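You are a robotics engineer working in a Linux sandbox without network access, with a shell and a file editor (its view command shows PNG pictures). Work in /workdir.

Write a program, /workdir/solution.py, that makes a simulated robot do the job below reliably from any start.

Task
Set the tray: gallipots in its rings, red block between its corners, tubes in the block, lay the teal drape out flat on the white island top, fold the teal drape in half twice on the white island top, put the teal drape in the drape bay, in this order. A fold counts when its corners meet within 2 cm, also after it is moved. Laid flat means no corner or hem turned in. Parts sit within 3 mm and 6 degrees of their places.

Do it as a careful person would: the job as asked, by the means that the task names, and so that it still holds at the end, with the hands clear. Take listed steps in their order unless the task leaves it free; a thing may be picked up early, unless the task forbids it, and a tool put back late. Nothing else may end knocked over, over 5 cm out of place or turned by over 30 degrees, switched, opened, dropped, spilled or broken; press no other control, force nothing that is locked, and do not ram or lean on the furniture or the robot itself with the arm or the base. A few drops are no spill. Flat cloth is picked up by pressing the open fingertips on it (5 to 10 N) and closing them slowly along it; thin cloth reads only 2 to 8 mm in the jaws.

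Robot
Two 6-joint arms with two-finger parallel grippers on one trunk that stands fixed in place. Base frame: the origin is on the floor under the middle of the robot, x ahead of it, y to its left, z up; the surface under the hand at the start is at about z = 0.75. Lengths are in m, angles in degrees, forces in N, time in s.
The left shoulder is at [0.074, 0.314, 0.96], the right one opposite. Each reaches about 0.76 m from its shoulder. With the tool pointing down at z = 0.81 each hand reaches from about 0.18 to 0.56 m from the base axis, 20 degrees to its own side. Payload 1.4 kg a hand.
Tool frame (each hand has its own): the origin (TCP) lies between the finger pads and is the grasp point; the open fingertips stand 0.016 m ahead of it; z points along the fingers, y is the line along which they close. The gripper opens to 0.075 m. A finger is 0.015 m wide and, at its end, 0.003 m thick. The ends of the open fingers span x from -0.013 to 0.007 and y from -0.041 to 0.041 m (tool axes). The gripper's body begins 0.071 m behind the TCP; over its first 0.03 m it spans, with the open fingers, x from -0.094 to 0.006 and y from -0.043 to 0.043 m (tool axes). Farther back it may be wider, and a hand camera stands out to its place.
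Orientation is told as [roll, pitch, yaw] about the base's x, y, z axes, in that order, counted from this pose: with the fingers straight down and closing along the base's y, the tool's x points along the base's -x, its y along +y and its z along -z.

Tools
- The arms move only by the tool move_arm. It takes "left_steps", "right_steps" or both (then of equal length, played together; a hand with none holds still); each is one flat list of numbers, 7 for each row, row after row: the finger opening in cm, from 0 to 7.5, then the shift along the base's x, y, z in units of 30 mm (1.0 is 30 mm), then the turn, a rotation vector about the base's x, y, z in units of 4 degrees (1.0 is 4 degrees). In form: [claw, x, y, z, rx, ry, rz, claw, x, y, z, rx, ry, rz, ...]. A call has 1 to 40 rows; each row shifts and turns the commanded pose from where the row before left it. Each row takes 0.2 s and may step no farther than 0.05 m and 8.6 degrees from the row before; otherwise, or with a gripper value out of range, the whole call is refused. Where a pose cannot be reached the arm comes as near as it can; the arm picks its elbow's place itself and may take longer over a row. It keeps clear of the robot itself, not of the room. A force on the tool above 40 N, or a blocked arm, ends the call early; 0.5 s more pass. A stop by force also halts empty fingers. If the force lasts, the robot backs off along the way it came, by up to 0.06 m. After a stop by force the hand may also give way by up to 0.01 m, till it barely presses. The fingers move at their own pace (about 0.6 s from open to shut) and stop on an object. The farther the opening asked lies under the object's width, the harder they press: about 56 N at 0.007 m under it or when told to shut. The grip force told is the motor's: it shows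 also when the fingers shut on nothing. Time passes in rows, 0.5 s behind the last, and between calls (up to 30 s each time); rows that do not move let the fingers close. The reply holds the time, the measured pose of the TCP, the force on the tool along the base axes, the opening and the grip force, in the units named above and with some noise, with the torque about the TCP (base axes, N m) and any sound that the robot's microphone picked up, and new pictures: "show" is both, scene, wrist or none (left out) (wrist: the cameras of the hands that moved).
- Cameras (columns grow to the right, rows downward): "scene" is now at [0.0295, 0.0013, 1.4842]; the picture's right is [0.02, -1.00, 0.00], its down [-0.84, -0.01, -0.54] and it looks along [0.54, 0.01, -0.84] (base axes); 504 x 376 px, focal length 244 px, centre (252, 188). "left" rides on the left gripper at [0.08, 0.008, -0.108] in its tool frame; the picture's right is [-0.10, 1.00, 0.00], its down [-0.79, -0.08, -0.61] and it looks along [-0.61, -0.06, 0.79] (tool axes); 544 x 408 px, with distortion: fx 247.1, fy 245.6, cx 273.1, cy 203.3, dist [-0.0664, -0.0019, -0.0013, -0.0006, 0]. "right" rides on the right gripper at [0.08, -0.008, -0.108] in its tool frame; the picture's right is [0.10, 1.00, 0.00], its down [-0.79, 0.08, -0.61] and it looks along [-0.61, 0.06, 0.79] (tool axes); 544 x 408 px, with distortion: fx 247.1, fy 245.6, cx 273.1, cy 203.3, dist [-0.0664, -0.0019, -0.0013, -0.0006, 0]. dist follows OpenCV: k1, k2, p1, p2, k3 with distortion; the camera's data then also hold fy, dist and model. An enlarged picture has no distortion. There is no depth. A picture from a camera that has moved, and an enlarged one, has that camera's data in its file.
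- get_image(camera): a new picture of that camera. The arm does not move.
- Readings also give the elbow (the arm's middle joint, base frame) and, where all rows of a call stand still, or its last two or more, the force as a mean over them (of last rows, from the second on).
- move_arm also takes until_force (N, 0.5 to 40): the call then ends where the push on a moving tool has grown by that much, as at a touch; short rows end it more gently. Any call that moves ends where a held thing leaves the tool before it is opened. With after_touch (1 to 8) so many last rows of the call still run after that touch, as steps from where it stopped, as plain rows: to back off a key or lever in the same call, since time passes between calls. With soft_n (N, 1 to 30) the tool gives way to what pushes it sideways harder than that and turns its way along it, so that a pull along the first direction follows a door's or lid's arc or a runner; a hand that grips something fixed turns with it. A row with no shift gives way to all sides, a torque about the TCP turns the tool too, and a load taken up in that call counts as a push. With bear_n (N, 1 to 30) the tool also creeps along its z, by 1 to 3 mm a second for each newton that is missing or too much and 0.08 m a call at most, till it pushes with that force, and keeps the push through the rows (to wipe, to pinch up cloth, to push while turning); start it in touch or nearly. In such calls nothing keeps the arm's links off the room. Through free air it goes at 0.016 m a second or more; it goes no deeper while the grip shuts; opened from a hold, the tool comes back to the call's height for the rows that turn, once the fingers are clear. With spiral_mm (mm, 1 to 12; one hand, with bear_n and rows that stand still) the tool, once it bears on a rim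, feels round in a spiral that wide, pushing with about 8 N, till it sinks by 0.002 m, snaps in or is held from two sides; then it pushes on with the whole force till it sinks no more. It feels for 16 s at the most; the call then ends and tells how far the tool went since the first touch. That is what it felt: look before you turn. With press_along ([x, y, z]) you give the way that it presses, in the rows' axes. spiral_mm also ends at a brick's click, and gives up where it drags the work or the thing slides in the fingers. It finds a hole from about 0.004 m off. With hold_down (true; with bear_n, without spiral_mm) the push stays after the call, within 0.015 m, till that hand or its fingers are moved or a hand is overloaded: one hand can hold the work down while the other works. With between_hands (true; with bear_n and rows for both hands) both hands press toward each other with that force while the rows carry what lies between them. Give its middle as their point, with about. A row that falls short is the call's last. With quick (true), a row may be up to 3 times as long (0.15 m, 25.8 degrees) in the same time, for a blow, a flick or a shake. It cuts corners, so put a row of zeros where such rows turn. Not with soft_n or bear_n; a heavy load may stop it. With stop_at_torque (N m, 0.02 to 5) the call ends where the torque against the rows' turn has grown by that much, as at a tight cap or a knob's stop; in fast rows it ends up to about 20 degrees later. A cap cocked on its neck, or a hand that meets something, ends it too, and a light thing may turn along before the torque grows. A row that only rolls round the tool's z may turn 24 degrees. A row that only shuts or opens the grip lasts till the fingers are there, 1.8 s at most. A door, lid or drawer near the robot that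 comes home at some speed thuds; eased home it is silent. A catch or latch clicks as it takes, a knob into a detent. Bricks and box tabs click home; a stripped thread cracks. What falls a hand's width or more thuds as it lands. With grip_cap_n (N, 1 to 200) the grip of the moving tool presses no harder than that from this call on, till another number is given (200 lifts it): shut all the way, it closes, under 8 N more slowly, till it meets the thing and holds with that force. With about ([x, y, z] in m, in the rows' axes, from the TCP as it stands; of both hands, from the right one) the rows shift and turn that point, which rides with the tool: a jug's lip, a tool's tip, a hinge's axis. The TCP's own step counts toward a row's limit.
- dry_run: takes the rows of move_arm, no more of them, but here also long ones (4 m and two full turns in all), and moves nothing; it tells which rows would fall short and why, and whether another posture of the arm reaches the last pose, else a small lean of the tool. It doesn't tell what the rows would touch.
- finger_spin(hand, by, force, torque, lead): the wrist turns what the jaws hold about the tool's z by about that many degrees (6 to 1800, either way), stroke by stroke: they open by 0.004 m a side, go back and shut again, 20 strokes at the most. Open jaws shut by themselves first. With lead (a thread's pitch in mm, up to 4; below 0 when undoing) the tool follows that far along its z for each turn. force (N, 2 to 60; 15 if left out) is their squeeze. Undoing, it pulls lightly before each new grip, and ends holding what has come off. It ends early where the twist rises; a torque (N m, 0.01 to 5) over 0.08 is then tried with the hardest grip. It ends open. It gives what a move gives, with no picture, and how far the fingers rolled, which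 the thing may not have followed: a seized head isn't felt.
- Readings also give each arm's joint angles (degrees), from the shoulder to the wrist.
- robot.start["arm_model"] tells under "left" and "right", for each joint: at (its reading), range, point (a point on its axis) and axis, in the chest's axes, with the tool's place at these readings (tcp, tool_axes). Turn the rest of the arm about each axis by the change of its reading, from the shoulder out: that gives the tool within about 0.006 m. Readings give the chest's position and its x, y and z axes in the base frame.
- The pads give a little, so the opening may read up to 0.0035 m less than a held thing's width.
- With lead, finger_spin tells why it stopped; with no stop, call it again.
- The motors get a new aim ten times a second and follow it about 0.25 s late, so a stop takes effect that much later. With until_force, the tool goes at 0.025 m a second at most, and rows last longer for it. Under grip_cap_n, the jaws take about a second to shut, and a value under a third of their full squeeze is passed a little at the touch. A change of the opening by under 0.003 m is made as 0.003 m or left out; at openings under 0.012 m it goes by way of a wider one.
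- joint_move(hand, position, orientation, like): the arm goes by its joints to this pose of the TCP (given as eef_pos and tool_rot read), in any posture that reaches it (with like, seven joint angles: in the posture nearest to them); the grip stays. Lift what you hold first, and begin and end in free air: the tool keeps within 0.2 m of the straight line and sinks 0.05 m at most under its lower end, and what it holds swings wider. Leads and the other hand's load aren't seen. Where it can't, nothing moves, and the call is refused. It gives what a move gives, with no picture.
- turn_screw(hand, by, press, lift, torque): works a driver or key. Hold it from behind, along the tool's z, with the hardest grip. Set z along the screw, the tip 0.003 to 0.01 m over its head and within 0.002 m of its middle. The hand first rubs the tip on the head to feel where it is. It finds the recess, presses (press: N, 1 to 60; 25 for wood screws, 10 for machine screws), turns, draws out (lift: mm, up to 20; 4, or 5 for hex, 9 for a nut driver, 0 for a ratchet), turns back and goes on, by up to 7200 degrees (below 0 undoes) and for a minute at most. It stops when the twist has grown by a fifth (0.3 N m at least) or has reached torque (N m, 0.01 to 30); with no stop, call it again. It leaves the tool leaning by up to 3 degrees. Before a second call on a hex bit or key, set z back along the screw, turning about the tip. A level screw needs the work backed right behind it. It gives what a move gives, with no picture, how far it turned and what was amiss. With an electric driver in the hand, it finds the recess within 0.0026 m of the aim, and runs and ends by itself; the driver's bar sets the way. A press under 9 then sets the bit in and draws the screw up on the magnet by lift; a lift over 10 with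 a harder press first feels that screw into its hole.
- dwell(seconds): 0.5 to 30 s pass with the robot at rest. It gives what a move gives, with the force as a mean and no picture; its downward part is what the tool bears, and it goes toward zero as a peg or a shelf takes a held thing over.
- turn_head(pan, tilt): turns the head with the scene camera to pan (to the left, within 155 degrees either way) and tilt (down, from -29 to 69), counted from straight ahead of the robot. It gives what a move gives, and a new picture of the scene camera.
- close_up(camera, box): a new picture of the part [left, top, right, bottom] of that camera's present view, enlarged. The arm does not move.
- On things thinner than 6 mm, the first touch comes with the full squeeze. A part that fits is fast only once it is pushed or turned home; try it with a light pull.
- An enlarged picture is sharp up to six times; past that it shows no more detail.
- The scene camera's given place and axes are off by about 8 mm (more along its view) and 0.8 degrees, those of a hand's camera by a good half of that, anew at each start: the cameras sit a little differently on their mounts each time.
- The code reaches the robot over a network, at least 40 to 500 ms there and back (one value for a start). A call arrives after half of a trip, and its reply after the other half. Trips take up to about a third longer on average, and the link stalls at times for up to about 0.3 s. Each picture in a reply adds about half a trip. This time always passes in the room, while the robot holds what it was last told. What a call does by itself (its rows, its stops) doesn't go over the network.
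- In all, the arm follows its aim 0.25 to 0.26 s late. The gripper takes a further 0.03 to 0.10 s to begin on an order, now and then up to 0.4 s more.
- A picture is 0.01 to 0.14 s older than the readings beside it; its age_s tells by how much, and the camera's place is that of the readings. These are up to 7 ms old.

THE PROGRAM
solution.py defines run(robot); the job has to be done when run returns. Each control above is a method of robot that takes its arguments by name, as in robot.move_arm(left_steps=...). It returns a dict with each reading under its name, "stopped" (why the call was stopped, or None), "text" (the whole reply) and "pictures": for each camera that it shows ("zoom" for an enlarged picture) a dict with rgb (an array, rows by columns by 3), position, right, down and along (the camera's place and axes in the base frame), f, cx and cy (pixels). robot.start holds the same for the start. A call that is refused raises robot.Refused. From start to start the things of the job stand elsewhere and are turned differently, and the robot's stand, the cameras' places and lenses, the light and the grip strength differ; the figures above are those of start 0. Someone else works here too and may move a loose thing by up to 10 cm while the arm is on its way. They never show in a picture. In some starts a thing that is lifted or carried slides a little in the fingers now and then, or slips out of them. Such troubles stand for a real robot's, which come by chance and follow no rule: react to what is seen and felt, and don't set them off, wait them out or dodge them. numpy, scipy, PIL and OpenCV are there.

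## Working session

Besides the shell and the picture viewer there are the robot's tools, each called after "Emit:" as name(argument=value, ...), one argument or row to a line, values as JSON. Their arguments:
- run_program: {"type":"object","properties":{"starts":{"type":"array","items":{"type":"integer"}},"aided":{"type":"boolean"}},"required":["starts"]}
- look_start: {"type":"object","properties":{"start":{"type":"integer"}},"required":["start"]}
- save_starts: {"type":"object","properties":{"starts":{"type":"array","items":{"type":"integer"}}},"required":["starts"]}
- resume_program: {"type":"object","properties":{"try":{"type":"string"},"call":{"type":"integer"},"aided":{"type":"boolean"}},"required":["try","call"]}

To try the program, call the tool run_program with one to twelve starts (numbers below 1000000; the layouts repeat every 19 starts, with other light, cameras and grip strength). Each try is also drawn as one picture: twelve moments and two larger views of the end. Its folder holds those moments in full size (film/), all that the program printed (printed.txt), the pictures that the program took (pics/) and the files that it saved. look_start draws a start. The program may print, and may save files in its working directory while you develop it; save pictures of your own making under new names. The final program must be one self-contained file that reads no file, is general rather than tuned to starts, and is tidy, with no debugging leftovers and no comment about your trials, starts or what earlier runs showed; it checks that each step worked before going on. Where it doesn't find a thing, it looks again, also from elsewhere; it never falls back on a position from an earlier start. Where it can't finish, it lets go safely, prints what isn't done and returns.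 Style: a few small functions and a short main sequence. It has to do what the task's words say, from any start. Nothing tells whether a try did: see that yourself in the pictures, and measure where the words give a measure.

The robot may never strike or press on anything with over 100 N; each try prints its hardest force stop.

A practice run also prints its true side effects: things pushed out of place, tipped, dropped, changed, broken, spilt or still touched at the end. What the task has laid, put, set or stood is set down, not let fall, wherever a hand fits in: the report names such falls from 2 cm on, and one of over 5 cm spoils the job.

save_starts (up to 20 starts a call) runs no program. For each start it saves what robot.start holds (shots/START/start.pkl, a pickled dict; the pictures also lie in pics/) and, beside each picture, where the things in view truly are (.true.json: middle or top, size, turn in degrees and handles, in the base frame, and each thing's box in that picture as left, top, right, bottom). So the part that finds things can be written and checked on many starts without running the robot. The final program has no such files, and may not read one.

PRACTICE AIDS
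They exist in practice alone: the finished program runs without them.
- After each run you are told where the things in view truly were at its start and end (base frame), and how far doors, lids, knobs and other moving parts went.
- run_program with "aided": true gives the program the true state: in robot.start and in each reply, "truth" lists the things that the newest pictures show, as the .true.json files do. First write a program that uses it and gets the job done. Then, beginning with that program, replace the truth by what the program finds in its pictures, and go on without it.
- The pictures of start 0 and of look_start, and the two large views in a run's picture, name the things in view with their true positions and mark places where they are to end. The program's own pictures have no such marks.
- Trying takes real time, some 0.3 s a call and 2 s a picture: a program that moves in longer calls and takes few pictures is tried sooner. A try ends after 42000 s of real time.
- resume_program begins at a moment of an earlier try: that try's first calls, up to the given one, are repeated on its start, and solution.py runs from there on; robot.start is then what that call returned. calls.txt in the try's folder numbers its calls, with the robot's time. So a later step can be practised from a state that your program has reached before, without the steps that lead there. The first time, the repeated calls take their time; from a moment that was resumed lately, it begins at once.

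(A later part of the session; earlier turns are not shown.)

Emit:
run_program(
  starts=[196,197,198,199,200,201,202,203,204,205,206,207],
)

```text
start 196: the program ran to its end; ended at 654 s after 400 calls; force stops 0; side effects: none; picture: runs/163_start196/film.png
truly, at the start (base frame, m): steel gallipot middle [0.335, 0.45, 0.765], turned -66.0 degrees; steel gallipot middle [0.407, 0.444, 0.765], turned -100.0 degrees; red tube block middle [0.478, 0.443, 0.764], turned -91.0 degrees; flushing tube middle [0.542, 0.437, 0.794], turned -93.0 degrees; flushing tube middle [0.586, 0.435, 0.794], turned -93.0 degrees; teal drape middle [0.432, -0.176, 0.756], its own corners [[0.348, -0.021, 0.751], [0.283, -0.368, 0.751], [0.497, -0.309, 0.751], [0.562, 0.022, 0.751]], 48% lying open; white island top top [0.525, -0.115, 0.75], turned -90.0 degrees; drape bay top [0.536, 0.23, 0.754], turned -90.0 degrees; transfer tray middle [0.478, 0.23, 0.76], turned -90.0 degrees; island labels drawer middle [0.41, 0.165, 0.617], slid to 0.0 (shut 0.0, open 0.361)
truly, at the end (base frame, m): steel gallipot middle [0.349, 0.248, 0.769], turned -95.0 degrees; steel gallipot middle [0.349, 0.318, 0.769], turned -123.0 degrees; red tube block middle [0.35, 0.156, 0.768], turned -90.0 degrees; flushing tube middle [0.35, 0.14, 0.799], turned -169.0 degrees; flushing tube middle [0.35, 0.172, 0.799], turned -170.0 degrees; teal drape middle [0.532, 0.238, 0.76], its own corners [[0.613, 0.138, 0.757], [0.617, 0.132, 0.758], [0.606, 0.131, 0.761], [0.613, 0.137, 0.755]], 25% lying open; white island top top [0.525, -0.115, 0.75], turned -90.0 degrees; drape bay top [0.536, 0.23, 0.754], turned -90.0 degrees; yellow carry incubator lid middle [0.379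, -0.855, 0.913], turned to -0.0 degrees (shut 0.0, open 95.0); island denuding drawer middle [0.41, -0.445, 0.617], slid to 0.0 (shut 0.0, open 0.361); yellow carry incubator middle [0.39, -0.855, 0.838], turned 90.0 degrees; white tube stand middle [0.561, 0.436, 0.763], turned -92.0 degrees
truly, parts that move: island labels drawer slides from 0 (shut) to 361 (open) mm: 0 at the start, 0 to 0 on the way, 0 at the end; island denuding drawer slides from 0 (shut) to 361 (open) mm: 0 at the start, 0 to 0 on the way, 0 at the end; yellow carry incubator lid turns from 0 (shut) to 95 (open) degrees: -0 at the start, -0 to -0 on the way, -0 at the end; island tissue drawer slides from 0 (shut) to 361 (open) mm: 0 at the start, 0 to 0 on the way, 0 at the end; island blocks drawer slides from 0 (shut) to 361 (open) mm: 0 at the start, 0 to 0 on the way, 0 at the end; island fourth cable flap turns from 0 (shut) to 95 (open) degrees: -0 at the start, -0 to -0 on the way, -0 at the end; island third cable flap turns from 0 (shut) to 95 (open) degrees: -0 at the start, -0 to -0 on the way, -0 at the end

start 197: the program ran to its end; ended at 653 s after 395 calls; force stops 0; side effects: none; picture: runs/163_start197/film.png
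truly, at the start (base frame, m): steel gallipot middle [0.292, 0.447, 0.765], turned -98.0 degrees; steel gallipot middle [0.354, 0.402, 0.765], turned -90.0 degrees; red tube block middle [0.469, 0.431, 0.764], turned -92.0 degrees; flushing tube middle [0.595, 0.449, 0.794], turned -102.0 degrees; flushing tube middle [0.638, 0.44, 0.794], turned -102.0 degrees; teal drape middle [0.428, -0.198, 0.756], its own corners [[0.322, -0.057, 0.751], [0.308, -0.41, 0.751], [0.512, -0.32, 0.751], [0.527, 0.017, 0.751]], 47% lying open; white island top top [0.525, -0.115, 0.75], turned -90.0 degrees; drape bay top [0.536, 0.23, 0.754], turned -90.0 degrees; transfer tray middle [0.478, 0.23, 0.76], turned -90.0 degrees; island labels drawer middle [0.41, 0.165, 0.617], slid to 0.0 (shut 0.0, open 0.361)
truly, at the end (base frame, m): steel gallipot middle [0.35, 0.318, 0.769], turned -133.0 degrees; steel gallipot middle [0.35, 0.248, 0.77], turned -109.0 degrees; red tube block middle [0.35, 0.156, 0.768], turned -91.0 degrees; flushing tube middle [0.35, 0.14, 0.799], turned -168.0 degrees; flushing tube middle [0.35, 0.171, 0.799], turned -166.0 degrees; teal drape middle [0.531, 0.234, 0.759], its own corners [[0.618, 0.13, 0.756], [0.619, 0.136, 0.758], [0.613, 0.146, 0.76], [0.61, 0.129, 0.755]], 26% lying open; white island top top [0.525, -0.115, 0.75], turned -90.0 degrees; drape bay top [0.536, 0.23, 0.754], turned -90.0 degrees; yellow carry incubator lid middle [0.379, -0.855, 0.913], turned to -0.0 degrees (shut 0.0, open 95.0); island denuding drawer middle [0.41, -0.445, 0.617], slid to 0.0 (shut 0.0, open 0.361); yellow carry incubator middle [0.39, -0.855, 0.838], turned 90.0 degrees
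truly, parts that move: island labels drawer slides from 0 (shut) to 361 (open) mm: 0 at the start, 0 to 0 on the way, 0 at the end; yellow carry incubator lid turns from 0 (shut) to 95 (open) degrees: -0 at the start, -0 to -0 on the way, -0 at the end; island denuding drawer slides from 0 (shut) to 361 (open) mm: 0 at the start, 0 to 0 on the way, 0 at the end; island tissue drawer slides from 0 (shut) to 361 (open) mm: 0 at the start, 0 to 0 on the way, 0 at the end; yellow carry incubator latch turns from 0 (shut) to 90 (open) degrees: 0 at the start, 0 to 0 on the way, 0 at the end; island blocks drawer slides from 0 (shut) to 361 (open) mm: 0 at the start, 0 to 0 on the way, 0 at the end; island fourth cable flap turns from 0 (shut) to 95 (open) degrees: -0 at the start, -0 to -0 on the way, -0 at the end; island third cable flap turns from 0 (shut) to 95 (open) degrees: -0 at the start, -0 to -0 on the way, -0 at the end

start 198: the program ran to its end; ended at 642 s after 402 calls; force stops 0; side effects: none; picture: runs/163_start198/film.png
truly, at the start (base frame, m): steel gallipot middle [0.248, 0.361, 0.765], turned -91.0 degrees; steel gallipot middle [0.371, 0.371, 0.765], turned -70.0 degrees; red tube block middle [0.494, 0.393, 0.764], turned -120.0 degrees; flushing tube middle [0.58, 0.377, 0.794], turned -67.0 degrees; flushing tube middle [0.621, 0.395, 0.794], turned -67.0 degrees; teal drape middle [0.418, -0.247, 0.756], its own corners [[0.322, -0.099, 0.751], [0.283, -0.45, 0.751], [0.492, -0.375, 0.751], [0.533, -0.041, 0.751]], 48% lying open; white island top top [0.475, -0.165, 0.75], turned -90.0 degrees; drape bay top [0.486, 0.18, 0.754], turned -90.0 degrees; transfer tray middle [0.428, 0.18, 0.76], turned -90.0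 degrees; island labels drawer middle [0.36, 0.115, 0.617], slid to 0.0 (shut 0.0, open 0.361); white tube stand middle [0.6, 0.386, 0.763], turned -67.0 degrees
truly, at the end (base frame, m): steel gallipot middle [0.3, 0.198, 0.77], turned -107.0 degrees; steel gallipot middle [0.3, 0.267, 0.769], turned -78.0 degrees; red tube block middle [0.299, 0.106, 0.768], turned -90.0 degrees; flushing tube middle [0.3, 0.091, 0.799], turned -127.0 degrees; flushing tube middle [0.299, 0.122, 0.799], turned -127.0 degrees; teal drape middle [0.482, 0.192, 0.761], its own corners [[0.566, 0.093, 0.757], [0.57, 0.094, 0.758], [0.565, 0.096, 0.76], [0.567, 0.095, 0.755]], 26% lying open; white island top top [0.475, -0.165, 0.75], turned -90.0 degrees; drape bay top [0.486, 0.18, 0.754], turned -90.0 degrees; island denuding drawer middle [0.36, -0.495, 0.617], slid to 0.0 (shut 0.0, open 0.361); yellow carry incubator lid middle [0.329, -0.905, 0.913], turned to -0.0 degrees (shut 0.0, open 95.0); yellow carry incubator middle [0.34, -0.905, 0.838], turned 90.0 degrees
truly, parts that move: island labels drawer slides from 0 (shut) to 361 (open) mm: 0 at the start, 0 to 0 on the way, 0 at the end; island denuding drawer slides from 0 (shut) to 361 (open) mm: 0 at the start, 0 to 0 on the way, 0 at the end; yellow carry incubator lid turns from 0 (shut) to 95 (open) degrees: -0 at the start, -0 to -0 on the way, -0 at the end; island tissue drawer slides from 0 (shut) to 361 (open) mm: 0 at the start, 0 to 0 on the way, 0 at the end; island blocks drawer slides from 0 (shut) to 361 (open) mm: 0 at the start, 0 to 0 on the way, 0 at the end; yellow carry incubator power switch turns from -11 (shut) to 11 (open) degrees: -11 at the start, -11 to -11 on the way, -11 at the end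; island fourth cable flap turns from 0 (shut) to 95 (open) degrees: -0 at the start, -0 to -0 on the way, -0 at the end; island third cable flap turns from 0 (shut) to 95 (open) degrees: -0 at the start, -0 to -0 on the way, -0 at the end

start 199: the program ran to its end; ended at 649 s after 427 calls; force stops 0; side effects: none; picture: runs/163_start199/film.png
truly, at the start (base frame, m): steel gallipot middle [0.295, 0.306, 0.765], turned -78.0 degrees; steel gallipot middle [0.361, 0.283, 0.765], turned -91.0 degrees; red tube block middle [0.435, 0.279, 0.764], turned -99.0 degrees; flushing tube middle [0.529, 0.255, 0.794], turned -75.0 degrees; flushing tube middle [0.571, 0.266, 0.794], turned -75.0 degrees; teal drape middle [0.462, -0.344, 0.756], its own corners [[0.314, -0.248, 0.751], [0.423, -0.584, 0.751], [0.583, -0.43, 0.751], [0.482, -0.108, 0.751]], 48% lying open; white island top top [0.475, -0.265, 0.75], turned -90.0 degrees; drape bay top [0.486, 0.08, 0.754], turned -90.0 degrees; transfer tray middle [0.428, 0.08, 0.76], turned -90.0 degrees; island labels drawer middle [0.36, 0.015, 0.617], slid to 0.0 (shut 0.0, open 0.361); white tube stand middle [0.55, 0.261, 0.763], turned -75.0 degrees
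truly, at the end (base frame, m): steel gallipot middle [0.3, 0.168, 0.77], turned -79.0 degrees; steel gallipot middle [0.299, 0.099, 0.769], turned -88.0 degrees; red tube block middle [0.3, 0.004, 0.768], turned -90.0 degrees; flushing tube middle [0.3, -0.011, 0.799], turned -122.0 degrees; flushing tube middle [0.3, 0.021, 0.799], turned -121.0 degrees; teal drape middle [0.468, -0.272, 0.751], its own corners [[0.258, -0.088, 0.751], [0.254, -0.442, 0.751], [0.636, -0.448, 0.751], [0.632, -0.095, 0.751]], 96% lying open; white island top top [0.475, -0.265, 0.75], turned -90.0 degrees; drape bay top [0.486, 0.08, 0.754], turned -90.0 degrees; island denuding drawer middle [0.36, -0.595, 0.617], slid to 0.0 (shut 0.0, open 0.361)
truly, parts that move: island labels drawer slides from 0 (shut) to 361 (open) mm: 0 at the start, 0 to 0 on the way, 0 at the end; island denuding drawer slides from 0 (shut) to 361 (open) mm: 0 at the start, 0 to 0 on the way, 0 at the end; island third cable flap turns from 0 (shut) to 95 (open) degrees: -0 at the start, -0 to -0 on the way, -0 at the end; island blocks drawer slides from 0 (shut) to 361 (open) mm: 0 at the start, 0 to 0 on the way, 0 at the end
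Stopped because the drape would not lie flat. Not done: lay the drape out flat, fold the drape in half, turn it for the second fold, fold it in half again, put the drape in its bay.

start 200: the program ran to its end; ended at 851 s after 414 calls; force stops 0; side effects: none; picture: runs/163_start200/film.png
truly, at the start (base frame, m): steel gallipot middle [0.323, 0.312, 0.765], turned 144.0 degrees; steel gallipot middle [0.421, 0.3, 0.765], turned -82.0 degrees; red tube block middle [0.497, 0.337, 0.764], turned -100.0 degrees; flushing tube middle [0.571, 0.342, 0.794], turned -99.0 degrees; flushing tube middle [0.615, 0.335, 0.794], turned -99.0 degrees; teal drape middle [0.485, -0.261, 0.756], its own corners [[0.338, -0.164, 0.751], [0.444, -0.501, 0.751], [0.605, -0.347, 0.751], [0.507, -0.026, 0.751]], 47% lying open; white island top top [0.525, -0.215, 0.75], turned -90.0 degrees; drape bay top [0.536, 0.13, 0.754], turned -90.0 degrees; transfer tray middle [0.478, 0.13, 0.76], turned -90.0 degrees; island labels drawer middle [0.41, 0.065, 0.617], slid to 0.0 (shut 0.0, open 0.361); white tube stand middle [0.593, 0.339, 0.763], turned -99.0 degrees
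truly, at the end (base frame, m): steel gallipot middle [0.349, 0.148, 0.769], turned 141.0 degrees; steel gallipot middle [0.349, 0.218, 0.769], turned -105.0 degrees; red tube block middle [0.35, 0.056, 0.768], turned -91.0 degrees; flushing tube middle [0.35, 0.04, 0.799], turned -149.0 degrees; flushing tube middle [0.35, 0.072, 0.799], turned -153.0 degrees; teal drape middle [0.526, 0.141, 0.761], its own corners [[0.603, 0.04, 0.761], [0.609, 0.041, 0.763], [0.606, 0.048, 0.764], [0.602, 0.042, 0.755]], 24% lying open; white island top top [0.525, -0.215, 0.75], turned -90.0 degrees; drape bay top [0.536, 0.13, 0.754], turned -90.0 degrees; island denuding drawer middle [0.41, -0.545, 0.617], slid to 0.0 (shut 0.0, open 0.361)
truly, parts that move: island labels drawer slides from 0 (shut) to 361 (open) mm: 0 at the start, 0 to 0 on the way, 0 at the end; island denuding drawer slides from 0 (shut) to 361 (open) mm: 0 at the start, 0 to 0 on the way, 0 at the end; island tissue drawer slides from 0 (shut) to 361 (open) mm: 0 at the start, 0 to 0 on the way, 0 at the end; island blocks drawer slides from 0 (shut) to 361 (open) mm: 0 at the start, 0 to 0 on the way, 0 at the end; island third cable flap turns from 0 (shut) to 95 (open) degrees: -0 at the start, -0 to -0 on the way, -0 at the end; island fourth cable flap turns from 0 (shut) to 95 (open) degrees: -0 at the start, -0 to -0 on the way, -0 at the end

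start 201: the program ran to its end; ended at 768 s after 448 calls; force stops 0; side effects: none; picture: runs/163_start201/film.png
truly, at the start (base frame, m): steel gallipot middle [0.26, 0.421, 0.765], turned 161.0 degrees; steel gallipot middle [0.35, 0.411, 0.765], turned -94.0 degrees; red tube block middle [0.465, 0.419, 0.764], turned 109.0 degrees; flushing tube middle [0.581, 0.422, 0.794], turned -111.0 degrees; flushing tube middle [0.623, 0.407, 0.794], turned -111.0 degrees; teal drape middle [0.469, -0.171, 0.756], its own corners [[0.376, -0.021, 0.751], [0.332, -0.371, 0.751], [0.543, -0.3, 0.751], [0.587, 0.035, 0.751]], 47% lying open; white island top top [0.475, -0.115, 0.75], turned -90.0 degrees; drape bay top [0.486, 0.23, 0.754], turned -90.0 degrees; transfer tray middle [0.428, 0.23, 0.76], turned -90.0 degrees; island labels drawer middle [0.36, 0.165, 0.617], slid to 0.0 (shut 0.0, open 0.361)
truly, at the end (base frame, m): steel gallipot middle [0.299, 0.318, 0.769], turned 68.0 degrees; steel gallipot middle [0.3, 0.247, 0.769], turned -116.0 degrees; red tube block middle [0.3, 0.155, 0.768], turned 90.0 degrees; flushing tube middle [0.3, 0.14, 0.799], turned -173.0 degrees; flushing tube middle [0.299, 0.171, 0.799], turned -170.0 degrees; teal drape middle [0.486, 0.236, 0.761], its own corners [[0.573, 0.136, 0.756], [0.576, 0.139, 0.757], [0.559, 0.131, 0.761], [0.575, 0.144, 0.755]], 24% lying open; white island top top [0.475, -0.115, 0.75], turned -90.0 degrees; drape bay top [0.486, 0.23, 0.754], turned -90.0 degrees; yellow carry incubator lid middle [0.329, -0.855, 0.913], turned to -0.0 degrees (shut 0.0, open 95.0); island denuding drawer middle [0.36, -0.445, 0.617], slid to 0.0 (shut 0.0, open 0.361); yellow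 carry incubator middle [0.34, -0.855, 0.838], turned 90.0 degrees; yellow carry incubator power switch middle [0.472, -0.793, 0.807], turned to -11.0 degrees (shut -11.0, open 11.0); yellow carry incubator latch middle [0.447, -0.855, 0.933], turned to 0.0 degrees (shut 0.0, open 90.0); transfer tray middle [0.428, 0.23, 0.76], turned -90.0 degrees
truly, parts that move: island labels drawer slides from 0 (shut) to 361 (open) mm: 0 at the start, 0 to 0 on the way, 0 at the end; island denuding drawer slides from 0 (shut) to 361 (open) mm: 0 at the start, 0 to 0 on the way, 0 at the end; yellow carry incubator lid turns from 0 (shut) to 95 (open) degrees: -0 at the start, -0 to -0 on the way, -0 at the end; yellow carry incubator latch turns from 0 (shut) to 90 (open) degrees: 0 at the start, 0 to 0 on the way, 0 at the end; island tissue drawer slides from 0 (shut) to 361 (open) mm: 0 at the start, 0 to 0 on the way, 0 at the end; island fourth cable flap turns from 0 (shut) to 95 (open) degrees: -0 at the start, -0 to -0 on the way, -0 at the end; island blocks drawer slides from 0 (shut) to 361 (open) mm: 0 at the start, 0 to 0 on the way, 0 at the end; island third cable flap turns from 0 (shut) to 95 (open) degrees: -0 at the start, -0 to -0 on the way, -0 at the end

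start 202: the program ran to its end; ended at 687 s after 429 calls; force stops 0; side effects: none; picture: runs/163_start202/film.png
truly, at the start (base frame, m): steel gallipot middle [0.283, 0.428, 0.765], turned 62.0 degrees; steel gallipot middle [0.395, 0.436, 0.765], turned -93.0 degrees; red tube block middle [0.462, 0.448, 0.764], turned -90.0 degrees; flushing tube middle [0.583, 0.406, 0.794], turned -89.0 degrees; flushing tube middle [0.627, 0.407, 0.794], turned -89.0 degrees; teal drape middle [0.436, -0.18, 0.756], its own corners [[0.328, -0.041, 0.751], [0.319, -0.394, 0.751], [0.522, -0.301, 0.751], [0.532, 0.036, 0.751]], 48% lying open; white island top top [0.475, -0.115, 0.75], turned -90.0 degrees; drape bay top [0.486, 0.23, 0.754], turned -90.0 degrees; transfer tray middle [0.428, 0.23, 0.76], turned -90.0 degrees; island labels drawer middle [0.36, 0.165, 0.617], slid to 0.0 (shut 0.0, open 0.361)
truly, at the end (base frame, m): steel gallipot middle [0.299, 0.248, 0.769], turned 31.0 degrees; steel gallipot middle [0.299, 0.318, 0.769], turned -112.0 degrees; red tube block middle [0.3, 0.156, 0.768], turned -90.0 degrees; flushing tube middle [0.3, 0.14, 0.799], turned -147.0 degrees; flushing tube middle [0.299, 0.172, 0.799], turned -150.0 degrees; teal drape middle [0.479, 0.234, 0.761], its own corners [[0.564, 0.135, 0.757], [0.562, 0.127, 0.757], [0.554, 0.128, 0.76], [0.56, 0.136, 0.755]], 24% lying open; white island top top [0.475, -0.115, 0.75], turned -90.0 degrees; drape bay top [0.486, 0.23, 0.754], turned -90.0 degrees; yellow carry incubator lid middle [0.329, -0.855, 0.913], turned to -0.0 degrees (shut 0.0, open 95.0); island denuding drawer middle [0.36, -0.445, 0.617], slid to 0.0 (shut 0.0, open 0.361);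 yellow carry incubator middle [0.34, -0.855, 0.838], turned 90.0 degrees; transfer tray middle [0.428, 0.23, 0.76], turned -90.0 degrees; yellow carry incubator power switch middle [0.472, -0.793, 0.807], turned to -11.0 degrees (shut -11.0, open 11.0); yellow carry incubator latch middle [0.447, -0.855, 0.933], turned to 0.0 degrees (shut 0.0, open 90.0)
truly, parts that move: island labels drawer slides from 0 (shut) to 361 (open) mm: 0 at the start, 0 to 0 on the way, 0 at the end; island denuding drawer slides from 0 (shut) to 361 (open) mm: 0 at the start, 0 to 0 on the way, 0 at the end; yellow carry incubator lid turns from 0 (shut) to 95 (open) degrees: -0 at the start, -0 to -0 on the way, -0 at the end; yellow carry incubator latch turns from 0 (shut) to 90 (open) degrees: 0 at the start, 0 to 0 on the way, 0 at the end; island tissue drawer slides from 0 (shut) to 361 (open) mm: 0 at the start, 0 to 0 on the way, 0 at the end; island fourth cable flap turns from 0 (shut) to 95 (open) degrees: -0 at the start, -0 to -0 on the way, -0 at the end; island blocks drawer slides from 0 (shut) to 361 (open) mm: 0 at the start, 0 to 0 on the way, 0 at the end; island third cable flap turns from 0 (shut) to 95 (open) degrees: -0 at the start, -0 to -0 on the way, -0 at the end

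start 203: the program ran to its end; ended at 784 s after 456 calls; force stops 0; side effects: none; picture: runs/163_start203/film.png
truly, at the start (base frame, m): steel gallipot middle [0.247, 0.454, 0.765], turned 100.0 degrees; steel gallipot middle [0.361, 0.408, 0.765], turned -108.0 degrees; red tube block middle [0.432, 0.428, 0.764], turned -86.0 degrees; flushing tube middle [0.516, 0.416, 0.794], turned -62.0 degrees; flushing tube middle [0.555, 0.437, 0.794], turned -62.0 degrees; teal drape middle [0.36, -0.146, 0.756], its own corners [[0.237, -0.018, 0.751], [0.267, -0.37, 0.751], [0.458, -0.257, 0.751], [0.432, 0.08, 0.751]], 47% lying open; white island top top [0.475, -0.115, 0.75], turned -90.0 degrees; drape bay top [0.486, 0.23, 0.754], turned -90.0 degrees; transfer tray middle [0.428, 0.23, 0.76], turned -90.0 degrees; island labels drawer middle [0.36, 0.165, 0.617], slid to 0.0 (shut 0.0, open 0.361); white tube stand middle [0.535, 0.427, 0.763], turned -62.0 degrees
truly, at the end (base frame, m): steel gallipot middle [0.301, 0.318, 0.769], turned 62.0 degrees; steel gallipot middle [0.299, 0.248, 0.769], turned -133.0 degrees; red tube block middle [0.3, 0.155, 0.768], turned -91.0 degrees; flushing tube middle [0.3, 0.14, 0.799], turned -125.0 degrees; flushing tube middle [0.3, 0.171, 0.799], turned -126.0 degrees; teal drape middle [0.482, 0.24, 0.762], its own corners [[0.568, 0.141, 0.755], [0.564, 0.153, 0.758], [0.554, 0.134, 0.768], [0.572, 0.147, 0.755]], 24% lying open; white island top top [0.475, -0.115, 0.75], turned -90.0 degrees; drape bay top [0.486, 0.23, 0.754], turned -90.0 degrees; yellow carry incubator lid middle [0.329, -0.855, 0.913], turned to -0.0 degrees (shut 0.0, open 95.0); island denuding drawer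 middle [0.36, -0.445, 0.617], slid to 0.0 (shut 0.0, open 0.361); yellow carry incubator middle [0.34, -0.855, 0.838], turned 90.0 degrees; yellow carry incubator power switch middle [0.472, -0.793, 0.807], turned to -11.0 degrees (shut -11.0, open 11.0); yellow carry incubator latch middle [0.447, -0.855, 0.933], turned to 0.0 degrees (shut 0.0, open 90.0); white tube stand middle [0.533, 0.426, 0.763], turned -62.0 degrees; transfer tray middle [0.428, 0.23, 0.76], turned -90.0 degrees
truly, parts that move: island labels drawer slides from 0 (shut) to 361 (open) mm: 0 at the start, 0 to 0 on the way, 0 at the end; island denuding drawer slides from 0 (shut) to 361 (open) mm: 0 at the start, 0 to 0 on the way, 0 at the end; yellow carry incubator lid turns from 0 (shut) to 95 (open) degrees: -0 at the start, -0 to -0 on the way, -0 at the end; yellow carry incubator latch turns from 0 (shut) to 90 (open) degrees: 0 at the start, 0 to 0 on the way, 0 at the end; island tissue drawer slides from 0 (shut) to 361 (open) mm: 0 at the start, 0 to 0 on the way, 0 at the end; island blocks drawer slides from 0 (shut) to 361 (open) mm: 0 at the start, 0 to 0 on the way, 0 at the end; island fourth cable flap turns from 0 (shut) to 95 (open) degrees: -0 at the start, -0 to -0 on the way, -0 at the end; island third cable flap turns from 0 (shut) to 95 (open) degrees: -0 at the start, -0 to -0 on the way, -0 at the end

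start 204: the program ran to its end; ended at 715 s after 502 calls; force stops 0; side effects: none; picture: runs/163_start204/film.png
truly, at the start (base frame, m): steel gallipot middle [0.297, 0.261, 0.765], turned -72.0 degrees; steel gallipot middle [0.381, 0.255, 0.765], turned 105.0 degrees; red tube block middle [0.491, 0.275, 0.764], turned -83.0 degrees; flushing tube middle [0.564, 0.294, 0.794], turned -93.0 degrees; flushing tube middle [0.608, 0.292, 0.794], turned -93.0 degrees; teal drape middle [0.379, -0.332, 0.756], its own corners [[0.26, -0.202, 0.751], [0.279, -0.554, 0.751], [0.473, -0.445, 0.751], [0.458, -0.109, 0.751]], 47% lying open; white island top top [0.475, -0.265, 0.75], turned -90.0 degrees; drape bay top [0.486, 0.08, 0.754], turned -90.0 degrees; transfer tray middle [0.428, 0.08, 0.76], turned -90.0 degrees; island labels drawer middle [0.36, 0.015, 0.617], slid to 0.0 (shut 0.0, open 0.361); white tube stand middle [0.586, 0.293, 0.763], turned -93.0 degrees
truly, at the end (base frame, m): steel gallipot middle [0.3, 0.097, 0.769], turned -62.0 degrees; steel gallipot middle [0.299, 0.169, 0.769], turned 114.0 degrees; red tube block middle [0.299, 0.005, 0.768], turned -90.0 degrees; flushing tube middle [0.3, -0.01, 0.799], turned -142.0 degrees; flushing tube middle [0.299, 0.021, 0.799], turned -143.0 degrees; teal drape middle [0.479, 0.081, 0.761], its own corners [[0.572, -0.019, 0.757], [0.546, -0.032, 0.755], [0.541, -0.029, 0.762], [0.568, -0.011, 0.755]], 25% lying open; white island top top [0.475, -0.265, 0.75], turned -90.0 degrees; drape bay top [0.486, 0.08, 0.754], turned -90.0 degrees; island denuding drawer middle [0.36, -0.595, 0.617], slid to 0.0 (shut 0.0, open 0.361)
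truly, parts that move: island labels drawer slides from 0 (shut) to 361 (open) mm: 0 at the start, 0 to 0 on the way, 0 at the end; island denuding drawer slides from 0 (shut) to 361 (open) mm: 0 at the start, 0 to 0 on the way, 0 at the end; island tissue drawer slides from 0 (shut) to 361 (open) mm: 0 at the start, 0 to 0 on the way, 0 at the end; island blocks drawer slides from 0 (shut) to 361 (open) mm: 0 at the start, 0 to 0 on the way, 0 at the end; island fourth cable flap turns from 0 (shut) to 95 (open) degrees: -0 at the start, -0 to -0 on the way, -0 at the end; island third cable flap turns from 0 (shut) to 95 (open) degrees: -0 at the start, -0 to -0 on the way, -0 at the end

start 205: the program ran to its end; ended at 674 s after 427 calls; force stops 0; side effects: none; picture: runs/163_start205/film.png
truly, at the start (base frame, m): steel gallipot middle [0.284, 0.257, 0.765], turned -91.0 degrees; steel gallipot middle [0.36, 0.287, 0.765], turned 32.0 degrees; red tube block middle [0.437, 0.266, 0.764], turned -104.0 degrees; flushing tube middle [0.498, 0.283, 0.794], turned -99.0 degrees; flushing tube middle [0.542, 0.276, 0.794], turned -99.0 degrees; teal drape middle [0.414, -0.339, 0.756], its own corners [[0.265, -0.245, 0.751], [0.379, -0.579, 0.751], [0.537, -0.422, 0.751], [0.43, -0.102, 0.751]], 48% lying open; white island top top [0.475, -0.265, 0.75], turned -90.0 degrees; drape bay top [0.486, 0.08, 0.754], turned -90.0 degrees; transfer tray middle [0.428, 0.08, 0.76], turned -90.0 degrees; white tube stand middle [0.52, 0.279, 0.763], turned -99.0 degrees; island labels drawer middle [0.36, 0.015, 0.617], slid to 0.0 (shut 0.0, open 0.361)
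truly, at the end (base frame, m): steel gallipot middle [0.3, 0.098, 0.769], turned -79.0 degrees; steel gallipot middle [0.3, 0.167, 0.769], turned 34.0 degrees; red tube block middle [0.3, 0.005, 0.768], turned -92.0 degrees; flushing tube middle [0.3, -0.011, 0.799], turned -135.0 degrees; flushing tube middle [0.301, 0.02, 0.799], turned -147.0 degrees; teal drape middle [0.469, 0.088, 0.761], its own corners [[0.544, -0.015, 0.756], [0.544, -0.025, 0.757], [0.531, -0.022, 0.76], [0.546, -0.014, 0.755]], 25% lying open; white island top top [0.475, -0.265, 0.75], turned -90.0 degrees; drape bay top [0.486, 0.08, 0.754], turned -90.0 degrees; island denuding drawer middle [0.36, -0.595, 0.617], slid to 0.0 (shut 0.0, open 0.361)
truly, parts that move: island labels drawer slides from 0 (shut) to 361 (open) mm: 0 at the start, 0 to 0 on the way, 0 at the end; island denuding drawer slides from 0 (shut) to 361 (open) mm: 0 at the start, 0 to 0 on the way, 0 at the end; island tissue drawer slides from 0 (shut) to 361 (open) mm: 0 at the start, 0 to 0 on the way, 0 at the end; island blocks drawer slides from 0 (shut) to 361 (open) mm: 0 at the start, 0 to 0 on the way, 0 at the end; island third cable flap turns from 0 (shut) to 95 (open) degrees: -0 at the start, -0 to -0 on the way, -0 at the end; island fourth cable flap turns from 0 (shut) to 95 (open) degrees: -0 at the start, -0 to -0 on the way, -0 at the end

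start 206: the program ran to its end; ended at 781 s after 412 calls; force stops 0; side effects: none; picture: runs/163_start206/film.png
truly, at the start (base frame, m): steel gallipot middle [0.262, 0.363, 0.765], turned -61.0 degrees; steel gallipot middle [0.371, 0.385, 0.765], turned -90.0 degrees; red tube block middle [0.444, 0.384, 0.764], turned -98.0 degrees; flushing tube middle [0.533, 0.353, 0.794], turned -83.0 degrees; flushing tube middle [0.577, 0.358, 0.794], turned -83.0 degrees; teal drape middle [0.407, -0.274, 0.756], its own corners [[0.333, -0.114, 0.751], [0.246, -0.456, 0.751], [0.464, -0.411, 0.751], [0.549, -0.084, 0.751]], 48% lying open; white island top top [0.475, -0.165, 0.75], turned -90.0 degrees; drape bay top [0.486, 0.18, 0.754], turned -90.0 degrees; transfer tray middle [0.428, 0.18, 0.76], turned -90.0 degrees; island labels drawer middle [0.36, 0.115, 0.617], slid to 0.0 (shut 0.0, open 0.361); white tube stand middle [0.555, 0.356, 0.763], turned -83.0 degrees
truly, at the end (base frame, m): steel gallipot middle [0.3, 0.198, 0.77], turned -75.0 degrees; steel gallipot middle [0.3, 0.268, 0.77], turned -104.0 degrees; red tube block middle [0.299, 0.105, 0.768], turned -90.0 degrees; flushing tube middle [0.3, 0.09, 0.799], turned -139.0 degrees; flushing tube middle [0.299, 0.122, 0.799], turned -140.0 degrees; teal drape middle [0.481, 0.183, 0.761], its own corners [[0.545, 0.079, 0.756], [0.558, 0.072, 0.755], [0.555, 0.071, 0.758], [0.55, 0.08, 0.755]], 25% lying open; white island top top [0.475, -0.165, 0.75], turned -90.0 degrees; drape bay top [0.486, 0.18, 0.754], turned -90.0 degrees; island denuding drawer middle [0.36, -0.495, 0.617], slid to 0.0 (shut 0.0, open 0.361); yellow carry incubator lid middle [0.329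, -0.905, 0.913], turned to -0.0 degrees (shut 0.0, open 95.0); yellow carry incubator middle [0.34, -0.905, 0.838], turned 90.0 degrees; yellow carry incubator power switch middle [0.472, -0.843, 0.807], turned to -11.0 degrees (shut -11.0, open 11.0)
truly, parts that move: island labels drawer slides from 0 (shut) to 361 (open) mm: 0 at the start, 0 to 0 on the way, 0 at the end; island denuding drawer slides from 0 (shut) to 361 (open) mm: 0 at the start, 0 to 0 on the way, 0 at the end; yellow carry incubator lid turns from 0 (shut) to 95 (open) degrees: -0 at the start, -0 to -0 on the way, -0 at the end; island tissue drawer slides from 0 (shut) to 361 (open) mm: 0 at the start, 0 to 0 on the way, 0 at the end; island fourth cable flap turns from 0 (shut) to 95 (open) degrees: -0 at the start, -0 to -0 on the way, -0 at the end; island blocks drawer slides from 0 (shut) to 361 (open) mm: 0 at the start, 0 to 0 on the way, 0 at the end; island third cable flap turns from 0 (shut) to 95 (open) degrees: -0 at the start, -0 to -0 on the way, -0 at the end; yellow carry incubator power switch turns from -11 (shut) to 11 (open) degrees: -11 at the start, -11 to -11 on the way, -11 at the end

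start 207: the program ran to its end; ended at 821 s after 428 calls; force stops 0; side effects: none; picture: runs/163_start207/film.png
truly, at the start (base frame, m): steel gallipot middle [0.27, 0.384, 0.765], turned -102.0 degrees; steel gallipot middle [0.338, 0.396, 0.765], turned 77.0 degrees; red tube block middle [0.433, 0.363, 0.764], turned -89.0 degrees; flushing tube middle [0.504, 0.361, 0.794], turned -74.0 degrees; flushing tube middle [0.546, 0.373, 0.794], turned -74.0 degrees; teal drape middle [0.376, -0.252, 0.756], its own corners [[0.3, -0.092, 0.751], [0.216, -0.435, 0.751], [0.434, -0.387, 0.751], [0.516, -0.061, 0.751]], 48% lying open; white island top top [0.475, -0.165, 0.75], turned -90.0 degrees; drape bay top [0.486, 0.18, 0.754], turned -90.0 degrees; transfer tray middle [0.428, 0.18, 0.76], turned -90.0 degrees; island labels drawer middle [0.36, 0.115, 0.617], slid to 0.0 (shut 0.0, open 0.361); white tube stand middle [0.525, 0.367, 0.763], turned -74.0 degrees
truly, at the end (base frame, m): steel gallipot middle [0.299, 0.198, 0.769], turned -130.0 degrees; steel gallipot middle [0.299, 0.268, 0.769], turned 55.0 degrees; red tube block middle [0.3, 0.105, 0.768], turned -91.0 degrees; flushing tube middle [0.3, 0.09, 0.799], turned -133.0 degrees; flushing tube middle [0.3, 0.122, 0.799], turned -132.0 degrees; teal drape middle [0.485, 0.184, 0.76], its own corners [[0.568, 0.078, 0.756], [0.574, 0.089, 0.758], [0.566, 0.086, 0.76], [0.569, 0.084, 0.755]], 25% lying open; white island top top [0.475, -0.165, 0.75], turned -90.0 degrees; drape bay top [0.486, 0.18, 0.754], turned -90.0 degrees; island denuding drawer middle [0.36, -0.495, 0.617], slid to 0.0 (shut 0.0, open 0.361); yellow carry incubator lid middle [0.329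, -0.905, 0.913], turned to -0.0 degrees (shut 0.0, open 95.0); white tube stand middle [0.523, 0.367, 0.763], turned -74.0 degrees; yellow carry incubator middle [0.34, -0.905, 0.838], turned 90.0 degrees
truly, parts that move: island labels drawer slides from 0 (shut) to 361 (open) mm: 0 at the start, 0 to 0 on the way, 0 at the end; island denuding drawer slides from 0 (shut) to 361 (open) mm: 0 at the start, 0 to 0 on the way, 0 at the end; yellow carry incubator lid turns from 0 (shut) to 95 (open) degrees: -0 at the start, -0 to -0 on the way, -0 at the end; island tissue drawer slides from 0 (shut) to 361 (open) mm: 0 at the start, 0 to 0 on the way, 0 at the end; island blocks drawer slides from 0 (shut) to 361 (open) mm: 0 at the start, 0 to 0 on the way, 0 at the end; island fourth cable flap turns from 0 (shut) to 95 (open) degrees: -0 at the start, -0 to -0 on the way, -0 at the end; island third cable flap turns from 0 (shut) to 95 (open) degrees: -0 at the start, -0 to -0 on the way, -0 at the end
```

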